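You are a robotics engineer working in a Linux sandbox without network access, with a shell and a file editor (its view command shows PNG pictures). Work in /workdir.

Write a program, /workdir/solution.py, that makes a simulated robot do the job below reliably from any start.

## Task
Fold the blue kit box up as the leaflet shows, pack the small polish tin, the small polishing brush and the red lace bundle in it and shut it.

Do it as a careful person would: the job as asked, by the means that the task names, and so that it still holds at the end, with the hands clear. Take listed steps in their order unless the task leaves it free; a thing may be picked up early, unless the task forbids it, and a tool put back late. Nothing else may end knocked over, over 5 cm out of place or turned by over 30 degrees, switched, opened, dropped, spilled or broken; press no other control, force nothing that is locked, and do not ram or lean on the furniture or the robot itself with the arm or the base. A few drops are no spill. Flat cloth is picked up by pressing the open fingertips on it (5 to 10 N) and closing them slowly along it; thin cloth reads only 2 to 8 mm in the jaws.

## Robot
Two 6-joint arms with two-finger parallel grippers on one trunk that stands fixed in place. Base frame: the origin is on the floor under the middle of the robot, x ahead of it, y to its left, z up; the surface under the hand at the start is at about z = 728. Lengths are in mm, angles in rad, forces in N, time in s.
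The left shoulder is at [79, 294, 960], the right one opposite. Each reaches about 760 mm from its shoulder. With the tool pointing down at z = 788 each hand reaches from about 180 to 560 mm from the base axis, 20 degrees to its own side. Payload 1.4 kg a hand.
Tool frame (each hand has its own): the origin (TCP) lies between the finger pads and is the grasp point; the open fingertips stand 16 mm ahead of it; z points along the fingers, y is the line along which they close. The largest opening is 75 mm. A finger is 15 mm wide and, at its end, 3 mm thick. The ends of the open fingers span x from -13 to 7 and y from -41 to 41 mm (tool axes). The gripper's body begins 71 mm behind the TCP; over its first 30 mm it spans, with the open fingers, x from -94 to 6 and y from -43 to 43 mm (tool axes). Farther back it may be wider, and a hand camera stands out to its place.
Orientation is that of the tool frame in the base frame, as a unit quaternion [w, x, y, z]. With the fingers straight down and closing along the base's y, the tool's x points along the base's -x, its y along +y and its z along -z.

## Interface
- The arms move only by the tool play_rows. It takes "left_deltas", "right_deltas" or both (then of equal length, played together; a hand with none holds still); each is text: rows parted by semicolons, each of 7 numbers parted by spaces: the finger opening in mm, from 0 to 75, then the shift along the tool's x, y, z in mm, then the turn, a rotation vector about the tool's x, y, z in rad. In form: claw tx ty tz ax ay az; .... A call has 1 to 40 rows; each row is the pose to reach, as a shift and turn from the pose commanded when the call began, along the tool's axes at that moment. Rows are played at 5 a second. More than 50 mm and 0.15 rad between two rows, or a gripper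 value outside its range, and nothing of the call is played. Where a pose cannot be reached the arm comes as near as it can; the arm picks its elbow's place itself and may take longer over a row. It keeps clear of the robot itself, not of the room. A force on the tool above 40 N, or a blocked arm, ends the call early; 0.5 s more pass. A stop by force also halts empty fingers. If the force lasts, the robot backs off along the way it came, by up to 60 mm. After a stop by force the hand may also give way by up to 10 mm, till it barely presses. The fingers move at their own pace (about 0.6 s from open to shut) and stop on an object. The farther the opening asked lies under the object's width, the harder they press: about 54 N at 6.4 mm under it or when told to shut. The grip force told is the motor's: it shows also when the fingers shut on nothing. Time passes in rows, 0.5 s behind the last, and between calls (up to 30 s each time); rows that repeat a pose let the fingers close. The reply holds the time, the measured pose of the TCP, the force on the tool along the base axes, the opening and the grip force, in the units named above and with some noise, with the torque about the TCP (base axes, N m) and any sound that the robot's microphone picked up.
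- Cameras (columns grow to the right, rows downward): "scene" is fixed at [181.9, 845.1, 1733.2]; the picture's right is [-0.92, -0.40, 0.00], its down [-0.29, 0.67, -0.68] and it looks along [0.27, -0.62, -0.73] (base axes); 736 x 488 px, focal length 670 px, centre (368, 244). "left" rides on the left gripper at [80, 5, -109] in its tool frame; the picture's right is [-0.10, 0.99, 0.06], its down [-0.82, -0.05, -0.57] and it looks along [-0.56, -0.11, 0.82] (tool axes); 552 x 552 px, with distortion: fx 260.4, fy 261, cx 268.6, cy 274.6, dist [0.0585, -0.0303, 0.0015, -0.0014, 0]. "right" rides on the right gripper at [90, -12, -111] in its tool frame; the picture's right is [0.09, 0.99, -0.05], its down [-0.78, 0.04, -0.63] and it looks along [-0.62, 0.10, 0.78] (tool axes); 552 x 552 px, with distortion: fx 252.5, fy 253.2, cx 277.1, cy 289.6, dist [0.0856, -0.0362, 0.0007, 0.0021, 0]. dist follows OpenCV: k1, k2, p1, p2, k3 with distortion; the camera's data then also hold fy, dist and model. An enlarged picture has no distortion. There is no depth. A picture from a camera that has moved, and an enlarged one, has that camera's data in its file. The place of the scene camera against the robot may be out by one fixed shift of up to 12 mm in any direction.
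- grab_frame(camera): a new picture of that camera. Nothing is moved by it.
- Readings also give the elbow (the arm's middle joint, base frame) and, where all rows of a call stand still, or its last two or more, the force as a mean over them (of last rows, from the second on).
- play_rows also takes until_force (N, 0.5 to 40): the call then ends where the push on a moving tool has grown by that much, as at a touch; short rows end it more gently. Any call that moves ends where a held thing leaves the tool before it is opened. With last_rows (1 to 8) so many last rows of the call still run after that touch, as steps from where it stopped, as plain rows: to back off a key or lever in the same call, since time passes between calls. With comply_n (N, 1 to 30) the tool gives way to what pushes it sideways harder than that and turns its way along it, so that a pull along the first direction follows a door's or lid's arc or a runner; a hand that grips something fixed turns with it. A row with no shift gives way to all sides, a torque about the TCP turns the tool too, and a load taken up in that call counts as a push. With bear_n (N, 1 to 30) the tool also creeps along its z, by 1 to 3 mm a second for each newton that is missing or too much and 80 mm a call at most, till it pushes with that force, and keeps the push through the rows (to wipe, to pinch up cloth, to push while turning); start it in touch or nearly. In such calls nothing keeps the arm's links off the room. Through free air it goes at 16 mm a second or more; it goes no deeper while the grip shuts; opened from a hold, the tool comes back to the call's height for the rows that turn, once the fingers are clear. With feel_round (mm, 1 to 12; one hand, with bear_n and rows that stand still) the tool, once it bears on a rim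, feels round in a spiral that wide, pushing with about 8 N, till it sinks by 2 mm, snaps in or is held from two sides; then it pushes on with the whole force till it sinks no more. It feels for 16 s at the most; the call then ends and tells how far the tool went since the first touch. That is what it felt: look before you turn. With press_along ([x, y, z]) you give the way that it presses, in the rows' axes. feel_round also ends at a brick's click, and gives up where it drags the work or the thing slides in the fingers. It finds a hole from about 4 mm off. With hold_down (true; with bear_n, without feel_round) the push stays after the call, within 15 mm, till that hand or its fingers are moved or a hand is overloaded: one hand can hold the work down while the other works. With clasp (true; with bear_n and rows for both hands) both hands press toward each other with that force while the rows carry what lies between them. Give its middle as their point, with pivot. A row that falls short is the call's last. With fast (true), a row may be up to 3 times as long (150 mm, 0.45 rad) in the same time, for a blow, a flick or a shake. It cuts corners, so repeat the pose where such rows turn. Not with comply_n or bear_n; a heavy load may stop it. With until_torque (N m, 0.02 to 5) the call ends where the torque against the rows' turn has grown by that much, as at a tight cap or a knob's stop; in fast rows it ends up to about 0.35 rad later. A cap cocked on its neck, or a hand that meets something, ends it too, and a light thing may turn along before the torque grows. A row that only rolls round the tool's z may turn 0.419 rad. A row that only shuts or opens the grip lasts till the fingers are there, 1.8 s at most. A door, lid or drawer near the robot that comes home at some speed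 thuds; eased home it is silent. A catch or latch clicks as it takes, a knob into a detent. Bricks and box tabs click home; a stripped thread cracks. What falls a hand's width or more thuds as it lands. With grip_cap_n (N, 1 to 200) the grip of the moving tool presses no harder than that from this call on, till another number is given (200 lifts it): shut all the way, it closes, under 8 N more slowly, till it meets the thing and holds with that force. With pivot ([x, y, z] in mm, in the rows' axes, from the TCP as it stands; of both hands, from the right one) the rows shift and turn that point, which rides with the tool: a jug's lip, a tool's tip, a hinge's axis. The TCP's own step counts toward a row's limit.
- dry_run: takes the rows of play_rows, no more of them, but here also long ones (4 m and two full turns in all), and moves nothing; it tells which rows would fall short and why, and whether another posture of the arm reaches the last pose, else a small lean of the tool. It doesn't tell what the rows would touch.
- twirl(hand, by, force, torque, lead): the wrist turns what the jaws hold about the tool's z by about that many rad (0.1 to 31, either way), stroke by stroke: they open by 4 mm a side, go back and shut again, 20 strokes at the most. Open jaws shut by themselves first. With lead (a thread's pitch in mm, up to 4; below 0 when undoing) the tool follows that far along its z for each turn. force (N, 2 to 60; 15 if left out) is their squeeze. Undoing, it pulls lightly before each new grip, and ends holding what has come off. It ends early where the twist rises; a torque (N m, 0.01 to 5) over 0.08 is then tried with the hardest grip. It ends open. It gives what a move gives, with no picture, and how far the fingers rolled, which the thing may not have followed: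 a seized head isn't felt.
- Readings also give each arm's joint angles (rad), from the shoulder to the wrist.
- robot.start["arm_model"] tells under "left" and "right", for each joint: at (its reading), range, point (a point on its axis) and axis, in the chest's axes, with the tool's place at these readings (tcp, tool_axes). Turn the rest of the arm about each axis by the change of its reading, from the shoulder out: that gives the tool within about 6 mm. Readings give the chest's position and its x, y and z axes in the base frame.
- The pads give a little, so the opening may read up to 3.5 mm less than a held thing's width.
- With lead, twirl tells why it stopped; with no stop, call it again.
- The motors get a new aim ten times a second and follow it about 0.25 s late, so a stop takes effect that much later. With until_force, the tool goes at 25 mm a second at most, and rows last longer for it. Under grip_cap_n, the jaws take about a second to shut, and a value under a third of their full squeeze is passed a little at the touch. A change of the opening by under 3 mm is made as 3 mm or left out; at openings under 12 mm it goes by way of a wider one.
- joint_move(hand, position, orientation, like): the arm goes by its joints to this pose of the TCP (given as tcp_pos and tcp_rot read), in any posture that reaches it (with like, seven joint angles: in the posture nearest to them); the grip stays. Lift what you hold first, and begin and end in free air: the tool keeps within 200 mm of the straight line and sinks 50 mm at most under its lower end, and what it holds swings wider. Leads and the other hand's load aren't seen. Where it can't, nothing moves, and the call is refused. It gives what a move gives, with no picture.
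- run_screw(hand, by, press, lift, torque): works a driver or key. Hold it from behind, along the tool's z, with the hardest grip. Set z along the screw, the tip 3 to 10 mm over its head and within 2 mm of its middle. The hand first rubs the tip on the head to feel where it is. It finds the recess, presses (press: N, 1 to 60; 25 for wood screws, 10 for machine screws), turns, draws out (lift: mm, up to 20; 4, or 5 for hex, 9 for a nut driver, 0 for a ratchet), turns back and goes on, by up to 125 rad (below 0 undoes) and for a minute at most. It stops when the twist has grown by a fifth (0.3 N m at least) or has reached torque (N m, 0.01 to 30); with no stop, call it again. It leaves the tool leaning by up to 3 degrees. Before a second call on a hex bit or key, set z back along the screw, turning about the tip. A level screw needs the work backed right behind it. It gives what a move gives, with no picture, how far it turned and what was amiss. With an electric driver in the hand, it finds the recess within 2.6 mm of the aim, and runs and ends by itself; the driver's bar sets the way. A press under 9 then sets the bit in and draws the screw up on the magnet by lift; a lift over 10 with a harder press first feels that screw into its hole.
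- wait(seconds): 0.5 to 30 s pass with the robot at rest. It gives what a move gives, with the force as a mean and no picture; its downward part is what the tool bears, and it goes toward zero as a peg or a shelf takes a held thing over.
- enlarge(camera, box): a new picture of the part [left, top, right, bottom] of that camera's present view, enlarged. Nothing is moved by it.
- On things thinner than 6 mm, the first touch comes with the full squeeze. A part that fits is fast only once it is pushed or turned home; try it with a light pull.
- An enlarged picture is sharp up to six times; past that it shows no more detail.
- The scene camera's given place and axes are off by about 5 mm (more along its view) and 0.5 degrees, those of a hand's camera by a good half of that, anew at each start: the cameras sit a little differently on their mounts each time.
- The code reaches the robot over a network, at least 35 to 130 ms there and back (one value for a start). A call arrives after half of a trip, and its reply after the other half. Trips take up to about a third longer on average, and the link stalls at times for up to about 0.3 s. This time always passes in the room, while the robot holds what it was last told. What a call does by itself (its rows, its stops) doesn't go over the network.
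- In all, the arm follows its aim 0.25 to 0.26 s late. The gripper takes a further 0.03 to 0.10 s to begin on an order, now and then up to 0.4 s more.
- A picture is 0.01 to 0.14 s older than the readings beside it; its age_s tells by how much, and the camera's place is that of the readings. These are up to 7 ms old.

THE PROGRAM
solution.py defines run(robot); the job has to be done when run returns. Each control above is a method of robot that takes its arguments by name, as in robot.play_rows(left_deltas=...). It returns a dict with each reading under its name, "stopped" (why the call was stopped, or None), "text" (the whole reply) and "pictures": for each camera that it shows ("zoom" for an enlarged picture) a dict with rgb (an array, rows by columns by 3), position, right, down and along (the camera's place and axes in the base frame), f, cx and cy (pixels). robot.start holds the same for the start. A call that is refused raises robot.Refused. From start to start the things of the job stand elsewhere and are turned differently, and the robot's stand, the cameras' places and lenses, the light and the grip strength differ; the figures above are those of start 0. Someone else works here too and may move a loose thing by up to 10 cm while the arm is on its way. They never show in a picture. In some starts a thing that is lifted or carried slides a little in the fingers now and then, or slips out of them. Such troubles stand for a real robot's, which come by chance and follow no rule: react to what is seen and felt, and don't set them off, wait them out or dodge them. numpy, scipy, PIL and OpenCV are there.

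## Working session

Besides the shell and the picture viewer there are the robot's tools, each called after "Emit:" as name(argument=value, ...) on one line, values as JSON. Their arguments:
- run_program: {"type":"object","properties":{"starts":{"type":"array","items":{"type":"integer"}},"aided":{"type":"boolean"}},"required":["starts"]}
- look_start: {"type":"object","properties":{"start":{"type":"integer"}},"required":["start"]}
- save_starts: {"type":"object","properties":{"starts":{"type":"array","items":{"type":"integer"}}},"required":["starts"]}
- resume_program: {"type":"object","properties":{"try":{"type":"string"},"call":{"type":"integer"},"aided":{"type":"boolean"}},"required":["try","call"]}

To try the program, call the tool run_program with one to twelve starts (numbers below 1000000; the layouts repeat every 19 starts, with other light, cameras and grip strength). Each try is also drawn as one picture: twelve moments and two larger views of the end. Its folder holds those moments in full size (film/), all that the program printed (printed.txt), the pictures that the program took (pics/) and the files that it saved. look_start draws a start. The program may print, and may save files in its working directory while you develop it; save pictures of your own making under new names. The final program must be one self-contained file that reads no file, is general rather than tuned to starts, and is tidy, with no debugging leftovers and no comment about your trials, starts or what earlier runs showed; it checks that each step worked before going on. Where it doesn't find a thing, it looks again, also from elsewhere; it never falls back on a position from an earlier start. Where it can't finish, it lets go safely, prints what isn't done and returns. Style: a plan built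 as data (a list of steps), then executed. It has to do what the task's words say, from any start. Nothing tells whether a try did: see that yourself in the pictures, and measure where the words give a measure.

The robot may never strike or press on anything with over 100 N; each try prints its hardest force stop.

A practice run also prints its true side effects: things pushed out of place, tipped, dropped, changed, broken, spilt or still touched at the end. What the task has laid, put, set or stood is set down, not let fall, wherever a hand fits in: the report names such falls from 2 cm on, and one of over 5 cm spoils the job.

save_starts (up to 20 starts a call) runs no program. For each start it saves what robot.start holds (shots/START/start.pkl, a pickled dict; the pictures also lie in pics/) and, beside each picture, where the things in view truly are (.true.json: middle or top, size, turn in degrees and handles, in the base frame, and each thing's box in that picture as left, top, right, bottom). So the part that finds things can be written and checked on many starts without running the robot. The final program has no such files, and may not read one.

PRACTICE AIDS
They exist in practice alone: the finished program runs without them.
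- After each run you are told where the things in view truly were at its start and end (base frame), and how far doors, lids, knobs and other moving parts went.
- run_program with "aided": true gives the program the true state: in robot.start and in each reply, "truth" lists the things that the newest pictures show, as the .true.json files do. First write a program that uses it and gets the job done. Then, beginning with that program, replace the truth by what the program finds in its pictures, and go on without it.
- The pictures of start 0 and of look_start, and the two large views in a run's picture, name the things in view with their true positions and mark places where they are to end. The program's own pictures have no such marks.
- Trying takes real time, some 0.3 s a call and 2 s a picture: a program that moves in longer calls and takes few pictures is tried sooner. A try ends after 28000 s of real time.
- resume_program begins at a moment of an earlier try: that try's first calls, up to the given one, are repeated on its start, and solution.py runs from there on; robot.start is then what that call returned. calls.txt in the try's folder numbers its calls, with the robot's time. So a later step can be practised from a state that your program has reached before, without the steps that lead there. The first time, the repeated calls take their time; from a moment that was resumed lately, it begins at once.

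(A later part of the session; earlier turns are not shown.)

```bash
cd /workdir; wc -l src/*; ls dev; ls | head -50
```

```text
  325 src/a_core.py
  140 src/b_box.py
  303 src/c_view.py
  175 src/d_things.py
  200 src/e_job.py
  162 src/f_carry.py
  181 src/g_prepare.py
  257 src/h_fold.py
   97 src/i_shut.py
   91 src/z_plan.py
 1931 total
core.py
e1.py
ed.py
f.sh
fake.py
flat.py
hook.py
k.py
kin0.py
last.py
lg.sh
lib.py
lib0.py
mk.py
mk_old.py
mv1.py
old
t1.py
t10.py
t11.py
t12.py
t13.py
t14.py
t15.py
t16.py
t17.py
t2.py
t3.py
t4.py
t5.py
t6.py
t7.py
t8.py
t9.py
tt.py
util.py
vis0.py
x0.py
x1.py
x2.py
x3.py
y1.py
bak
dev
pics
runs
shots
solution.py
src
start0
```

```bash
cd /workdir; cat src/a_core.py
```

```text
"""Folds a flat mailer box, packs three shoe-care things in it and shuts it."""
from contextlib import suppress
from dataclasses import dataclass, field, replace
from itertools import product

import cv2
import numpy as np
from scipy.linalg import block_diag
from scipy.spatial.transform import Rotation

LEFT, RIGHT = HANDS = ('left', 'right')
OTHER = {LEFT: RIGHT, RIGHT: LEFT}
SIDE = {LEFT: 1.0, RIGHT: -1.0}
X, Y, Z = np.eye(3)


class Failed(Exception):
    """A step did not have the effect that it should have."""


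class Slipped(Failed):
    """A move ended because something has left the jaws."""


# ---------------------------------------------------------------- geometry

def vec(*values):
    return np.array(values, float)


def unit(v):
    return np.asarray(v, float) / np.linalg.norm(v)


def exp(turn):
    return cv2.Rodrigues(np.asarray(turn, float))[0]


def log(matrix):
    return Rotation.from_matrix(matrix).as_rotvec()


def rot(axis, degrees):
    return exp(unit(axis) * np.radians(degrees))


def wrap(degrees):
    return (degrees + 180) % 360 - 180


def limit(v, size):
    return v * min(1.0, size / (np.linalg.norm(v) + 1e-9))


# -------------------------------------------------------------------- arms

TIP = 16.0                                  # from the TCP to the fingertips
WRIST_TO_TIP = vec(44, 0, 166.3 + TIP)
DOWN = np.diag([-1.0, 1.0, -1.0])
STIFFNESS = vec(80, 80, 80, 10, 10, 10) * 1e3               # N mm / rad
FRICTION = vec([6.5, 21, 10, 13, 10, 11], [5.5, 21, 17, 13, 11, 11]) * 1e-3
JOINT_LOW = vec(-2.0, -1.5, 0.38, -1.53, -1.53, -2.05)
JOINT_HIGH = vec(2.0, 2.0, 3.04, 1.53, 1.53, 2.05)

# What parts the readings from the true pose, and the spread of each part.
OFFSET, LASH, SAG, GAIN, MOUNT, LENS = (slice(i, i + 6) for i in range(0, 36, 6))
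ERROR_SPREAD = np.r_[[.03] * 6, [.001] * 6, .002, .002, .002, .015, .015, .02, [.012] * 6,
                     8, 8, 8, .008, .008, .008, 2.5, 2.5, 2.5, .005, .005, .005]
ERROR_MEAN = np.r_[[0] * 6, -.0026, -.001, 0, -.0005, -.001, -.001, [0] * 24]


@dataclass
class Goal:
    """Where the point between the fingertips is to be, and what it is to press with."""
    tip: np.ndarray
    axes: np.ndarray
    gap: float
    force: np.ndarray = field(default_factory=lambda: np.zeros(3))

    @property
    def tcp(self):
        return self.tip - TIP * self.axes[:, 2]

    def steps_to(self, other, step, turn):
        return 1 + int(max(np.linalg.norm(other.tip - self.tip) / step, np.linalg.norm(other.force - self.force) / 2,
                           np.linalg.norm(log(self.axes.T @ other.axes)) / turn))

    def towards(self, other, share):
        return Goal(self.tip + (other.tip - self.tip) * share,
                    self.axes @ exp(log(self.axes.T @ other.axes) * share), other.gap,
                    self.force + (other.force - self.force) * share)

    def shifted(self, by=0):
        return replace(self, tip=self.tip + by, force=np.zeros(3))

    def drawn_back(self, by):
        return self.shifted(-by * self.axes[:, 2])

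    def raised_to(self, level):
        return self.shifted(Z * max(0, level - self.tip[2]))


class Arm:
    """One arm's kinematics, its calibration and what it was last told."""

    def __init__(self, name, reply):
        self.name, self.side = name, SIDE[name]
        self.foot = vec(60, 300 * self.side, 960)
        self.error = ERROR_MEAN.copy()
        self.friction = FRICTION.copy()
        self.sense = np.zeros(6)
        self.read(reply)
        self.command = Goal(*self.forward(self.joints), self.gap)
        self.goal = Goal(*self.pose(), float(np.clip(self.gap, 0, 75)))

    def read(self, reply):
        self.posture = [float(angle) for angle in reply[self.name + '_joint angles']]
        q, s = self.posture, self.side
        self.joints = vec(-s * q[0], q[1], q[3], q[4], s * (q[5] - np.pi / 2), s * q[6])
        self.gap = reply[self.name + '_opening']

    def chain(self, q):
        """A point on each joint's axis, the axes, and the pose of the fingertips."""
        swing = exp(Z * q[0])
        shoulder = self.foot + swing @ vec(20, 0, 0)
        elbow = shoulder + swing @ exp(Y * q[1]) @ vec(0, 0, 264)
        cuff = elbow + swing @ exp(Y * (q[1] + q[2] - np.pi / 2)) @ vec(245, 0, 60)
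        pitch = swing @ exp(Y * (q[1] + q[2] + q[3] - np.pi))
        wrist = cuff - 74 * pitch[:, 2]
        axes = pitch @ exp(X * q[4]) @ exp(Z * q[5]) @ DOWN
        return (np.array([self.foot, shoulder, elbow, cuff, wrist, wrist]),
                np.array([Z, swing[:, 1], swing[:, 1], swing[:, 1], pitch[:, 0], -axes[:, 2]]),
                wrist + axes @ WRIST_TO_TIP, axes)

    def forward(self, q):
        return self.chain(q)[2:]

    def inverse(self, tip, axes):
        wrist = tip - axes @ WRIST_TO_TIP - self.foot
        swing = np.arctan2(wrist[1], wrist[0])
        back = exp(-Z * swing)
        m = back @ axes @ DOWN
        pitch = np.arctan2(m[0, 2], m[2, 2])
        x, _, z = back @ wrist + exp(Y * pitch) @ vec(0, 0, 74) - vec(20, 0, 0)
        upper, fore = 264, np.hypot(245, 60)
        bend = np.arccos(np.clip((x * x + z * z - upper ** 2 - fore ** 2) / (2 * upper * fore), -1, 1))
        lift = np.arctan2(x, z) - np.arctan2(fore * np.sin(bend), upper + fore * np.cos(bend))
        elbow = bend + np.arctan2(60, 245)
        return vec(swing, lift, elbow, pitch + np.pi - lift - elbow,
                   -np.arcsin(np.clip(m[1, 2], -1, 1)), np.arctan2(m[1, 0], m[1, 1]))

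    def jacobian(self, q):
        points, directions, tip, _ = self.chain(q)
        return np.cross(directions, tip - points).T

    def causes(self, q, sense):
        """What each joint's misreading grows with: nothing, direction, load and angle."""
        p, directions, _, axes = self.chain(q)
        masses = [(1, 1.47, (p[1] + p[2]) / 2), (2, .98, (p[2] + p[3]) / 2), (3, .47, p[4]),
                  (4, .4, p[4]), (5, .7, p[4] + axes @ vec(10, 0, 85))]
        load = sum((np.cross(at - p, -.00981 * kg * Z) * directions).sum(1) * (np.arange(6) <= link)
                   for link, kg, at in masses)
        return np.array([np.ones(6), sense, load, q - vec(-.6 * self.side, .6, 1.6, .5, 0, 0)])

    def misreading(self, q, sense):
        return (self.causes(q, sense) * self.error[:24].reshape(4, 6)).sum(0)

    def pose(self, q=None, sense=None):
        """The true pose of the fingertips at these readings (the latest, if none are given)."""
        q, sense = (self.joints, self.sense) if q is None else (q, sense)
        tip, axes = self.forward(q + self.misreading(q, sense))
        shift, turn = self.error[MOUNT][:3], exp(self.error[MOUNT][3:])
        return self.foot + shift + turn @ (tip - self.foot), turn @ axes

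    def sensitivity(self, q, sense, point):
        """How a point on the hand shifts and turns with each of the errors."""
        points, directions, _, axes = self.chain(q)
        joints, one, none = np.c_[np.cross(directions, point - points), directions].T, np.eye(3), np.zeros((3, 3))
        return np.hstack([joints * cause for cause in self.causes(q, sense)]
                         + [np.block([[one, np.cross(one, point - self.foot).T, axes, none], [none, one, none, axes]])])

    def solve(self, goal):
        """The readings at which the fingertips truly are at the goal."""
        shift, turn = self.error[MOUNT][:3], exp(self.error[MOUNT][3:])
        q = self.inverse(self.foot + turn.T @ (goal.tip - self.foot - shift), turn.T @ goal.axes)
        return q - self.misreading(q - self.error[OFFSET], self.sense)

    def strain(self, goal):
        """0 where the goal is reached with ease; grows as joints near their ends or the hand the robot's body."""
        q = self.solve(goal)
        return (100 * np.maximum(np.maximum(q - JOINT_HIGH, JOINT_LOW - q) + (0, 0, .15, .06, .06, .06), 0).sum()
                + max(12 - body_clearance(self.balls(goal)), 0))

    def eased(self, goal):
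        """The goal, with the hand leaning back as far as the wrist needs it to."""
        for _ in range(12):
            q = self.solve(goal)
            if q[3] < JOINT_HIGH[3] - .05 and q[2] > JOINT_LOW[2] + .1:
                break
            goal = replace(goal, axes=rot(exp(Z * q[0]) @ Y, -3) @ goal.axes)
        return goal

    def compliance(self):
        """How far the fingertips give way to a force."""
        j = self.jacobian(self.joints)
        return j / STIFFNESS @ j.T

    def lag(self):
        return self.goal.tip - self.pose()[0]

    def orders(self, goals):
        """Poses to command so that the soft, sticking joints follow the goals."""
        last, out = self.solve(self.goal), []
        for goal in goals:
            q = self.solve(goal)
            self.sense = np.clip(self.sense + (q - last) / .002, -1, 1)
            last = q = self.solve(goal)
            lead = (self.friction[0] * (1 + self.sense) - self.friction[1] * (1 - self.sense)) / 2
            order = q + lead + goal.force @ self.jacobian(q) / STIFFNESS
            out.append(Goal(*self.forward(np.clip(order, JOINT_LOW, JOINT_HIGH)), goal.gap))
        return out

    def rows(self, orders):
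        origin, axes = self.command.tcp, self.command.axes
        return ';'.join(' '.join(f'{v:.5f}' for v in (np.clip(order.gap, 0, 75), *(order.tcp - origin) @ axes, *log(axes.T @ order.axes)))
                        for order in orders)

    def learn_friction(self):
        """After a free move: how far each joint came to rest short of its order."""
        short = (self.inverse(self.command.tip, self.command.axes) - self.joints) * self.sense
        for j in np.flatnonzero(np.abs(self.sense) == 1):
            way = int(self.sense[j] < 0)
            self.friction[way, j] += .3 * np.clip(short[j] - self.friction[way, j], -.006, .006)

    def balls(self, goal):
        """Spheres (x, y, z, radius) that cover the hand and the forearm."""
        half = goal.gap / 2
        local = [(-44, 0, -131, 35), (-44, 0, -181, 36), (20, 0, -124, 12), (55, 0, -131, 12), (90, 0, -134, 24)]
        for s in (1, -1):
            local += [(-3, s * (half + 2), -8, 8), (-12, s * (half + 4), -31, 14), (-25, s * (half + 4), -61, 22),
                      (-80, s * (half + 6), -76, 14), (-15, s * 30, -91, 25), (-70, s * 30, -91, 25)]
        local = np.array(local)
        p, directions = self.chain(self.inverse(goal.tip, goal.axes))[:2]
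        links = [p[4] + 60 * directions[4], (p[3] + p[4]) / 2, *np.linspace(p[3], p[2], 7)]
        return np.r_[np.c_[local[:, :3] @ goal.axes.T + goal.tip, local[:, 3]], np.c_[links, [36] * 9]]


def body_clearance(balls):
    """The room between spheres and the plate that the arms stand on."""
    ahead, off = balls[:, 0] - 170, np.maximum(792 - balls[:, 2], balls[:, 2] - 864)
    return (np.hypot(np.maximum(ahead, 0), np.maximum(off, 0)) - balls[:, 3]).min()


def clearance(a, b):
    return (np.linalg.norm(a[:, None, :3] - b[None, :, :3], axis=2) - a[:, None, 3] - b[None, :, 3]).min()


def subdivide(starts, paths, step, turn):
    """Cuts the hands' paths into short steps, as many for one hand as for the other."""
    fine = {hand: [starts[hand]] for hand in paths}
    for i in range(max(map(len, paths.values()))):
        legs = {hand: (fine[hand][-1], path[min(i, len(path) - 1)]) for hand, path in paths.items()}
        count = max(a.steps_to(b, step, turn) for a, b in legs.values())
        for hand, (a, b) in legs.items():
            fine[hand] += [a.towards(b, (k + 1) / count) for k in range(count)]
    return {hand: path[1:] for hand, path in fine.items()}


class Rig:
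    """Moves both arms in true base-frame coordinates."""

    def __init__(self, robot):
        self.robot = robot
        self.arms = {hand: Arm(hand, robot.start) for hand in HANDS}
        self.clicks = 0

    def read(self, reply):
        for arm in self.arms.values():
            arm.read(reply)
        self.clicks += reply['text'].count('click')
        return reply

    def wait(self, seconds):
        self.read(self.robot.wait(seconds=seconds))

    def move(self, paths, step=20, turn=.08, hold=1):
        """Takes each hand through its list of goals; the hands keep in step."""
        orders = {}
        for hand, path in subdivide({hand: arm.goal for hand, arm in self.arms.items()}, paths, step, turn).items():
            orders[hand] = self.arms[hand].orders(path)
            orders[hand] += orders[hand][-1:] * hold
            self.arms[hand].goal = path[-1]
        rows = subdivide({hand: arm.command for hand, arm in self.arms.items()}, orders, 46, .145)
        for first in range(0, max(map(len, rows.values())), 40):
            self.play({hand: rows[hand][first:first + 40] for hand in rows})

    def play(self, rows):
        reply = self.read(self.robot.play_rows(**{hand + '_deltas': self.arms[hand].rows(rows[hand]) for hand in rows}))
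        short = [line for line in reply['text'].splitlines() if 'out of reach' in line]
        for hand, path in rows.items():
            arm = self.arms[hand]
            arm.command = path[-1]
            if reply['stopped'] or any(line.startswith(hand) for line in short):
                arm.command = Goal(*arm.forward(arm.joints), arm.goal.gap)
                arm.goal = Goal(*arm.pose(), arm.goal.gap)
        if reply['stopped'] or short:
            why = reply['stopped'] or short[0]
            raise (Slipped if 'left the tool' in why else Failed)(f'a move was cut short ({why})')

    def travel(self, goals, level, hold=2):
        """Takes the hands up to a level, across with the wrists turning the way they can, and down to the goals."""
        paths = {}
        for hand, goal in goals.items():
            arm = self.arms[hand]
            start, end = (arm.eased(g.raised_to(level)) for g in (arm.goal, goal))
            postures = np.linspace(arm.inverse(start.tip, start.axes), arm.inverse(end.tip, end.axes), 4)
            paths[hand] = [arm.eased(Goal(tip, arm.forward(q)[1], gap)) for tip, q, gap in
                           zip(np.linspace(start.tip, end.tip, 4), postures, [start.gap] + [end.gap] * 3)] + [goal]
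        self.move(paths, step=28, turn=.12, hold=hold)

    def realign(self, hand):
        """After a stop the commanded pose is known only roughly; a joint move sets it afresh."""
        order = self.arms[hand].command
        self.read(self.robot.joint_move(hand=hand, position=order.tcp.tolist(), like=self.arms[hand].posture,
                                        orientation=np.roll(Rotation.from_matrix(order.axes).as_quat(), 1).tolist()))
```

```bash
cd /workdir; cat src/b_box.py src/c_view.py
```

```text
# ----------------------------------------------------------- the box's shape
#
# Box frame: the origin is on the table under the middle of the floor, X runs along
# the front wall to the right, Y from the front wall to the lid, and Z is up.

CARD = 3.0
BLANK_MIDDLE = vec(0, 54, 0)


def flipped(outline):
    return [(-x, y) for x, y in reversed(outline)]


def symmetric(half):
    return half + flipped(half)


def cut_blank():
    """For each panel: the panel it hangs on, a point on the crease, its axis, and the convex outline."""
    panels = {
        'floor': (None, (0, 0), X, symmetric([(96.5, -66.5), (96.5, 66.5)])),
        'front wall': ('floor', (0, -66.5), -X, symmetric([(98, -111.5), (98, -66.5)])),
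        'wall top': ('front wall', (0, -111.5), -X, symmetric([(94, -118.5), (94, -111.5)])),
        'inner wall': ('wall top', (0, -118.5), -X, symmetric([(90.3, -160.6), (94, -118.5)])),
        'back wall': ('floor', (0, 66.5), X, symmetric([(96.5, 66.5), (96.5, 111.5)])),
        'lid': ('back wall', (0, 111.5), X, symmetric([(92.3, 111.5), (92.3, 234.5)])),
        'flap': ('lid', (0, 234.5), X, symmetric([(87, 234.5), (76, 270.8)]))}
    for hand, drawn in (RIGHT, list), (LEFT, flipped):
        s, side = -SIDE[hand], hand + ' side'
        panels.update({
            side: ('floor', (96.5 * s, 0), -s * Y, drawn([(96.5, -63.5), (141.5, -63.5), (141.5, 63.5), (96.5, 63.5)])),
            hand + ' front ear': (side, (0, -63.2), -X, drawn(
                [(99.6, -121.3), (129.5, -121.3), (139.7, -102), (139.7, -63.2), (99.6, -63.2)])),
            hand + ' back ear': (side, (0, 63.2), X, drawn(
                [(99.6, 63.2), (139.7, 63.2), (139.7, 96), (129.5, 115.3), (99.6, 115.3)])),
            hand + ' wing': ('lid', (92.3 * s, 0), -s * Y, drawn(
                [(92.3, 118), (98, 119.5), (104, 123), (110, 128.5), (116, 136), (129, 159), (129, 213.5),
                 (92.3, 227.5)])),
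            hand + ' tab': ('inner wall', (0, -160.6), -X, drawn([(36, -160.6), (38, -163.6), (68, -163.6), (70, -160.6)]))})
    return panels


class Panel:
    """One rigid piece of the blank, with points spread along the rims of its two faces."""

    def __init__(self, parent, point, axis, outline):
        self.parent, self.point, self.axis = parent, vec(*point, CARD / 2), axis
        corners = np.c_[outline, np.zeros(len(outline))]
        runs = np.roll(corners, -1, 0) - corners
        self.corners = np.r_[corners, corners + CARD * Z]
        self.normals = np.array([np.cross(unit(run), Z) for run in runs])
        self.bounds = (self.normals * corners).sum(1)
        rim = [(corner + run * (k + .5) / count + z * Z, unit(run))
               for corner, run in zip(corners, runs) for count in [int(np.linalg.norm(run) / 5)]
               for k in range(count) for z in (0, CARD)]
        self.rim, self.tangents = map(np.array, zip(*rim))

    def covers(self, points):
        return (points @ self.normals.T <= self.bounds).all(-1)


PANELS = {name: Panel(*data) for name, data in cut_blank().items()}
CREASES = [name for name in PANELS if name != 'floor' and not name.endswith('tab')]
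ON_CREASE = {name: np.any([other.covers(panel.rim + .5 * np.cross(panel.tangents, Z)) for key, other in PANELS.items()
                           if key == panel.parent or other.parent == name], 0) for name, panel in PANELS.items()}


def lineage(name):
    """The creases that move a panel."""
    return [] if name == 'floor' else lineage(PANELS[name].parent) + [name]


class Box:
    """Where the box stands and how far each crease is folded, in degrees."""

    def __init__(self, origin, yaw, angles=None):
        self.origin, self.yaw = np.array(origin, float), yaw
        self.angles = dict(angles or dict.fromkeys(CREASES, 0.0))

    @property
    def axes(self):
        return rot(Z, self.yaw)

    @property
    def middle(self):
        return self.origin + self.axes @ BLANK_MIDDLE

    def spread(self, points):
        """Points on the table, from the box frame to the base frame."""
        return points @ self.axes[:2, :2].T + self.origin[:2]

    def is_near(self, other, shift, turn):
        return np.linalg.norm((self.origin - other.origin)[:2]) < shift and abs(wrap(self.yaw - other.yaw)) < turn

    def with_middle(self, middle, yaw):
        return Box(middle - rot(Z, yaw) @ BLANK_MIDDLE, wrap(yaw), self.angles)

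    def frames(self):
        """For each panel the turn and the shift that take it from the drawing to the base frame."""
        frames = {None: (self.axes, self.origin)}
        for name, panel in PANELS.items():
            turn, shift = frames[panel.parent]
            fold = rot(panel.axis, self.angles.get(name, 0))
            frames[name] = turn @ fold, shift + turn @ (panel.point - fold @ panel.point)
        del frames[None]
        return frames

    def solids(self):
        return [PANELS[name].corners @ turn.T + shift for name, (turn, shift) in self.frames().items()]

    def cast(self, eye, targets):
        """How far toward each target the card is first met (1 is there), and whether on a blue face."""
        nearest, blue = np.full(targets.shape[:-1], np.inf), np.zeros(targets.shape[:-1], bool)
        for name, (turn, shift) in self.frames().items():
            start, rays = (eye - shift) @ turn, (targets - eye) @ turn
            for z in (0, CARD):
                far = (z - start[2]) / (rays[..., 2] + 1e-12)
                hit = PANELS[name].covers(start + rays * far[..., None]) & (far > 0) & (far < nearest)
                nearest[hit], blue[hit] = far[hit], (z > 0) == (start[2] > 0)
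        return nearest, blue

    def edges(self, view, names=PANELS):
        """Where a view should show blue end: points, the way out of the blue in the picture, and panels."""
        frames, eye = self.frames(), view.camera()[0]
        points = np.concatenate([PANELS[n].rim @ frames[n][0].T + frames[n][1] for n in names])
        tangents = np.concatenate([PANELS[n].tangents @ frames[n][0].T for n in names])
        creased = np.concatenate([ON_CREASE[n] for n in names])
        owners = np.concatenate([[n] * len(PANELS[n].rim) for n in names])
        across = np.cross(tangents, points - eye)
        across *= (np.linalg.norm(points - eye, axis=1) / np.linalg.norm(across, axis=1) / view.focal[0])[:, None]
        nearest, blue = self.cast(eye, points + vec(-2.2, -.7, 0, .7, 2.2)[:, None, None] * across)
        blue |= creased & (np.abs(nearest - 1) < .02)
        bare = np.where(creased, np.isinf(nearest), ~blue)
        sign = (blue[:2].all(0) & bare[3:].all(0)) * 1.0 - (blue[3:].all(0) & bare[:2].all(0))
        pixels = view.project(points)
        keep = (sign != 0) & (nearest[2] > .99) & (sample(view.free, pixels) > .99)
        out = (view.project(points + sign[:, None] * across) - pixels)[keep]
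        return points[keep], out / np.linalg.norm(out, axis=1)[:, None], owners[keep]


# ---------------------------------------------------------------- pictures

def sample(image, pixels):
    """The image at these pixel positions, 0 outside it."""
    if not pixels.size:
        return np.zeros(pixels.shape[:-1])
    grid = pixels.astype(np.float32).reshape(-1, pixels.shape[-2], 2)
    return cv2.remap(image, grid, None, cv2.INTER_LINEAR).reshape(pixels.shape[:-1] + image.shape[2:])


def blur(image, sigma):
    return cv2.GaussianBlur(image.astype(np.float32), (0, 0), sigma)


def fill(image, points, value=1):
    cv2.fillConvexPoly(image, cv2.convexHull(np.rint(np.clip(points, -4000, 4000) * 8).astype(np.int32)), value, shift=3)


class Grid:
    """A square raster over the table; columns run along the base's x, rows along its y."""

    def __init__(self, middle, reach, cell):
        self.cell, self.corner = cell, np.asarray(middle[:2], float) - reach
        steps = [np.arange(0, 2 * r, cell) for r in np.broadcast_to(reach, 2)]
        self.xy = np.stack(np.meshgrid(*steps), -1) + self.corner
        self.shape = self.xy.shape[:2]

    def at(self, z):
        return np.dstack([self.xy, np.full(self.shape, z)])

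    def cells(self, points):
        return (points[..., :2] - self.corner) / self.cell

    def paint(self, solids):
        image = np.zeros(self.shape, np.float32)
        for solid in solids:
            fill(image, self.cells(solid))
        return image


class View:
    """A hand camera's picture, with the arm's readings at that moment."""

    def __init__(self, picture, arm, other):
        self.arm, self.joints, self.sense = arm, arm.joints, arm.sense
        tip, axes = arm.forward(arm.joints)
        self.eye = (picture['position'] - tip) @ axes
        self.lens = axes.T @ np.array([picture[k] for k in ('right', 'down', 'along')]).T
        self.focal, self.centre = vec(picture['f'], picture.get('fy', picture['f'])), vec(picture['cx'], picture['cy']) - .5
        self.distortion = picture.get('dist', np.zeros(5))
        self.wobble = np.zeros(6)           # this picture's own error of pose
        self.rgb = blur(picture['rgb'], .7)
        self.free = self.unhidden(other)
        red, blue = self.rgb[..., 0], self.rgb[..., 2]
        tint = np.log((blue + 4) / (red + 4))
        seen = tint[self.free > 0]
        card = np.clip(np.median(seen[seen > np.percentile(seen, 99) - .3]), .5, 1.1)
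        wood = np.median(np.r_[seen[seen < card - .9], card - 1.2])
        self.tint = ((tint - wood) / (card - wood)).astype(np.float32)      # 0 on wood, 1 on card
        self.near_blue = cv2.dilate(self.tint, np.ones((5, 5)))
        self.blueness = (blue - np.exp(wood) * red).astype(np.float32)

    def unhidden(self, other):
        """1 where the picture shows neither this hand nor the other arm."""
        free, half = np.ones(self.rgb.shape[:2], np.float32), self.arm.gap / 2
        finger = [(5, -1, 1), (5, 4, 1), (-6, -1, 1), (-6, 4, 1), (9, -2, -30), (8, 14, -40), (6, -4, -80), (6, 26, -80),
                  (-60, -2, -68), (-60, 24, -68)]
        parts = [[(x, s * (half + y), z) for x, y, z in finger] for s in (1, -1)]
        parts += [[(x, y, z) for x in (8, -94) for y in (-62, 0, 62) for z in (-76, -150)]]
        for part in parts:
            fill(free, self.pixels((part - self.eye) @ self.lens), 0)
        eye, axes = self.camera()
        for *middle, radius in other.balls(Goal(*other.pose(), other.gap)):
            local = (middle - eye) @ axes
            if local[2] > radius:
                ring = np.array([rot(local, a) @ unit(np.cross(local, X)) for a in range(0, 360, 30)])
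                fill(free, self.pixels(local + (radius + 6) * ring), 0)
        return cv2.erode(free, np.ones((9, 9)), borderValue=0)

    def camera(self):
        tip, axes = self.arm.pose(self.joints, self.sense)
        error = self.arm.error[LENS]
        return (tip + axes @ (self.eye + error[:3]) + self.wobble[:3],
                exp(self.wobble[3:]) @ axes @ exp(error[3:]) @ self.lens)

    def pixels(self, local):
        k1, k2, p1, p2, k3 = self.distortion
        x, y = np.moveaxis(local[..., :2] / np.maximum(local[..., 2:], 1), -1, 0)
        r = np.minimum(x * x + y * y, 2.6)
        gain, near = 1 + k1 * r + k2 * r ** 2 + k3 * r ** 3, r < 2.6
        return self.centre + self.focal * np.stack([x * gain + near * (2 * p1 * x * y + p2 * (r + 2 * x * x)),
                                                    y * gain + near * (2 * p2 * x * y + p1 * (r + 2 * y * y))], -1)

    def project(self, points):
        eye, axes = self.camera()
        return self.pixels((points - eye) @ axes)

    def shadow(self, points, z):
        """Where the lines of sight through the points meet the level z."""
        eye = self.camera()[0]
        return eye + (points - eye) * (eye[2] - z) / np.maximum(eye[2] - points[..., 2:], 20)

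    def find_edges(self, pixels, out, reach):
        """How far along its way out the blue ends near each pixel, and whether it does."""
        steps = np.arange(-reach - 2.5, reach + 2.6, .5)
        lines = pixels[:, None] + out[:, None] * steps[:, None]
        blue, tint, free = (sample(image, lines) for image in (self.blueness, self.tint, self.free))
        drop = (blue[:, 2:-6] - blue[:, 6:-2]) / (np.abs(blue[:, :-8]) + 8)
        real = (tint[:, :-8] > .65) & (tint[:, :-8] - tint[:, 7:-1] > .22) & (tint[:, 7:-1] < .68) & (free[:, 8:] > .5)
        merit = (drop * real * (1 - .5 * (steps[4:-4] / reach) ** 2))[:, 1:-1]
        row, best = np.arange(len(pixels)), merit.argmax(1) + 1
        before, peak, after = (drop[row, best + k] for k in (-1, 0, 1))
        nudge = np.clip((before - after) / (2 * (before - 2 * peak + after) - 1e-6), -1, 1)
        return steps[4:-4][best] + .5 * nudge, merit[row, best - 1] > .15


# ------------------------------------------------------------ finding the box

WOBBLE = vec(.4, .4, .4, .002, .002, .002)


def match_silhouette(box, views, reach, turns):
    """The box, shifted and turned so that it covers most blue and least else in the views."""
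    grid = Grid(box.origin, reach + 290, 5)
    stencil, best = Grid(box.origin, 290, 5), (-np.inf, box)
    maps = [sample(np.interp(v.tint, (.2, .45, .65, .85), (-1, -.2, -.2, 1)).astype(np.float32) * v.free,
                   v.project(grid.at(box.origin[2]))) for v in views]
    for turn in turns:
        turned = Box(box.origin, wrap(box.yaw + turn), box.angles)
        solids = turned.solids()
        cuts = np.cumsum([len(solid) for solid in solids])[:-1]
        score = sum(cv2.matchTemplate(
            image, stencil.paint(np.split(v.shadow(np.concatenate(solids), box.origin[2]), cuts)), cv2.TM_CCORR)
            for v, image in zip(views, maps))
        _, top, _, cell = cv2.minMaxLoc(score)
        if top > best[0]:
            turned.origin[:2] += vec(*cell) * grid.cell - reach
            best = top, turned
    return best[1], best[0] * grid.cell ** 2


def support(box, views, names=PANELS, reach=2):
    """How many edge points of these panels the views should show, how many they do, and how many have no blue near."""
    counts = np.zeros(3)
    for view in views:
        points, out, _ = box.edges(view, names)
        pixels = view.project(points)
        counts += len(points), view.find_edges(pixels, out, reach)[1].sum(), (sample(view.near_blue, pixels) < .55).sum()
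    return counts


def merit(box, views, names=PANELS, reach=2):
    return support(box, views, names, reach) @ (-.3, 1, -2)


def scan_crease(box, views, crease):
    """If the views do not bear out the crease's angle, sets it to the one that they bear out best."""
    names, guess, merits = [n for n in PANELS if crease in lineage(n)], box.angles[crease], {}
    due, met, _ = support(box, views, names)
    if met < .7 * due - 3:
        for box.angles[crease] in np.arange(-24, 125, 4):
            merits[box.angles[crease]] = merit(box, views, names, 3) - .03 * abs(box.angles[crease] - guess)
        box.angles[crease] = float(max(merits, key=merits.get))


class Fit:
    """Least squares over the box, each view's wobble and, if asked for, the errors of both arms."""

    def __init__(self, box, views, spread, doubts=None):
        self.box, self.views = box, views
        self.arms = list(doubts or ())
        blocks = [np.diag(np.r_[spread] ** 2.0), *(doubts or {}).values()]
        blocks += [np.diag((WOBBLE if doubts else 2 * WOBBLE) ** 2)] * len(views)
        ends = np.cumsum([len(block) for block in blocks])
        self.parts = {key: slice(a, b) for key, a, b in zip([box, *self.arms, *views], [0, *ends], ends)}
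        self.prior = self.weight = block_diag(*map(np.linalg.inv, blocks))
        self.change = np.zeros(ends[-1])

    def slopes(self, view, points, out, owners):
        """How far each point moves along its way in the picture, for each unknown."""
        pixels = view.project(points + np.r_[np.zeros((1, 3)), .01 * np.eye(3)][:, None])
        pull = 100 * ((pixels[1:] - pixels[0]) * out).sum(-1).T
        slopes, frames = np.zeros((len(points), len(self.change))), self.box.frames()
        slopes[:, :3], slopes[:, 3] = pull, np.radians(np.cross(points - self.box.origin, pull)[:, 2])
        for k, crease in enumerate(CREASES):
            (turn, shift), panel = frames[crease], PANELS[crease]
            moved = np.isin(owners, [n for n in PANELS if crease in lineage(n)])
            slopes[:, 4 + k] = moved * np.radians(np.cross(points - turn @ panel.point - shift, pull) @ turn @ panel.axis)
        slopes[:, self.parts[view]] = -np.c_[pull, np.cross(points - view.camera()[0], pull)]
        if self.arms:
            slopes[:, self.parts[view.arm]] = slopes[:, self.parts[view]] @ view.arm.sensitivity(view.joints, view.sense, view.camera()[0])
        return slopes

    def solve(self, slopes, misses, scale):
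        """One robust step that moves the points by their misses."""
        slopes, misses, step = np.concatenate(slopes), np.concatenate(misses), np.zeros(len(self.change))
        for width in (3 * scale, 1.5 * scale, scale, scale):
            weighted = slopes.T * (.1 / width ** 2 / (1 + ((misses - slopes @ step) / width) ** 2) ** 2)
            self.weight = self.prior + weighted @ slopes
            step = np.linalg.solve(self.weight, weighted @ misses - self.prior @ self.change)
        self.apply(step)

    def apply(self, step):
        self.change = self.change + step
        self.box.origin, self.box.yaw = self.box.origin + step[:3], self.box.yaw + step[3]
        for crease, more in zip(CREASES, step[4:]):
            self.box.angles[crease] += more
        for arm in self.arms:
            arm.error = arm.error + step[self.parts[arm]]
        for view in self.views:
            view.wobble = view.wobble + step[self.parts[view]]

    def undo(self):
        self.apply(-self.change)

    def doubt(self, arm):
        return np.linalg.inv(self.weight)[self.parts[arm], self.parts[arm]]

    def touch(self, arm, height):
        """Takes in that the fingertips now stand this high over the table."""
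        tip, slope = arm.pose()[0], np.zeros(len(self.change))
        slope[2] = -1
        slope[self.parts[arm]][:LENS.start] = arm.sensitivity(arm.joints, arm.sense, tip)[2, :LENS.start]
        self.weight = self.weight + np.outer(slope, slope) / .3 ** 2
        self.apply(np.linalg.solve(self.weight, slope) * (self.box.origin[2] + height - tip[2]) / .3 ** 2)

    def pull_to(self, sightings):
        """Roughly brings the box to where each view by itself shows it."""
        aims = {view: view.project(np.concatenate(seen.solids())) for view, seen in sightings.items()}
        for _ in range(4):
            slopes, misses = [], []
            for view, aim in aims.items():
                keep = sample(view.free, aim) > .5
                points = np.concatenate(self.box.solids())[keep]
                for way in np.eye(2):
                    slopes.append(self.slopes(view, points, way, np.array(['floor'] * len(points))))
                    misses.append((aim[keep] - view.project(points)) @ way)
            self.solve(slopes, misses, max(8, np.abs(np.concatenate(misses)).mean()))

    def follow_edges(self, reaches):
        for reach in reaches:
            slopes, misses = [], []
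            for view in self.views:
                points, out, owners = self.box.edges(view)
                miss, met = view.find_edges(view.project(points), out, reach)
                slopes.append(self.slopes(view, points[met], out[met], owners[met]))
                misses.append(miss[met])
            self.solve(slopes, misses, max(reach / 4, .7))


def fit_blank(guess, views, doubts, z_spread):
    """Fits the flat blank, which lies near the guess, together with the errors of the arms."""
    sightings = {view: match_silhouette(guess, [view], 60, range(-12, 13, 3)) for view in views}
    sightings = {view: box for view, (box, area) in sightings.items() if area > 9000}
    fit = Fit(guess, list(sightings), [300, 300, z_spread, 60] + [.01] * len(CREASES), doubts)
    if sightings:
        fit.pull_to(sightings)
        fit.follow_edges((16, 12, 8, 5, 3, 3))
    return fit


def find_blank(views, doubts, z):
    """The fit of the flat blank, wherever and whichever way round it lies."""
    first = match_silhouette(Box((420, 0, z), 0), views, 320, range(0, 360, 6))[0]
    second = match_silhouette(first.with_middle(first.middle, first.yaw + 180), views, 60, range(-12, 13, 6))[0]
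    merits = []
    for guess in first, second:
        fit = fit_blank(guess, views, doubts, 8)
        merits.append(support(guess, views)[1])
        fit.undo()
    if max(merits) < 200:
        raise Failed('the flat box is not seen')
    return fit_blank((first, second)[np.argmax(merits)], views, doubts, 8)


def refit_box(box, views, loose=()):
    """The box, drawn onto the edges near it."""
    box = Box(box.origin, box.yaw, box.angles)
    for view in views:
        view.wobble = np.zeros(6)
    Fit(box, views, [6, 6, .3, 3] + [10 if crease in loose else 4 for crease in CREASES]).follow_edges((10, 7, 5, 3, 3))
    return box


def measure_box(last, views, expected):
    """The box as the views show it: folded as expected, as before or sprung half way back; in its place or moved."""
    fits = []
    for moved, shares in (False, (0, 1)), (False, (.55,)), (True, (0, 1)):
        for share in shares if expected else shares[1:]:
            guess = Box(last.origin, last.yaw, {crease: angle + share * (expected.get(crease, angle) - angle)
                                                for crease, angle in last.angles.items()})
            box = refit_box(match_silhouette(guess, views, 150, range(-69, 70, 3))[0] if moved else guess, views, expected)
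            fits.append(Box(box.origin, box.yaw, box.angles))
            for crease in CREASES:
                scan_crease(box, views, crease)
            fits.append(refit_box(box, views))
        best = max(fits[::-1], key=lambda fit: merit(fit, views))
        due, met, _ = support(best, views)
        if met > max(.75 * due, 100):
            break
    return best if met > max(.45 * due, 100) else None
```

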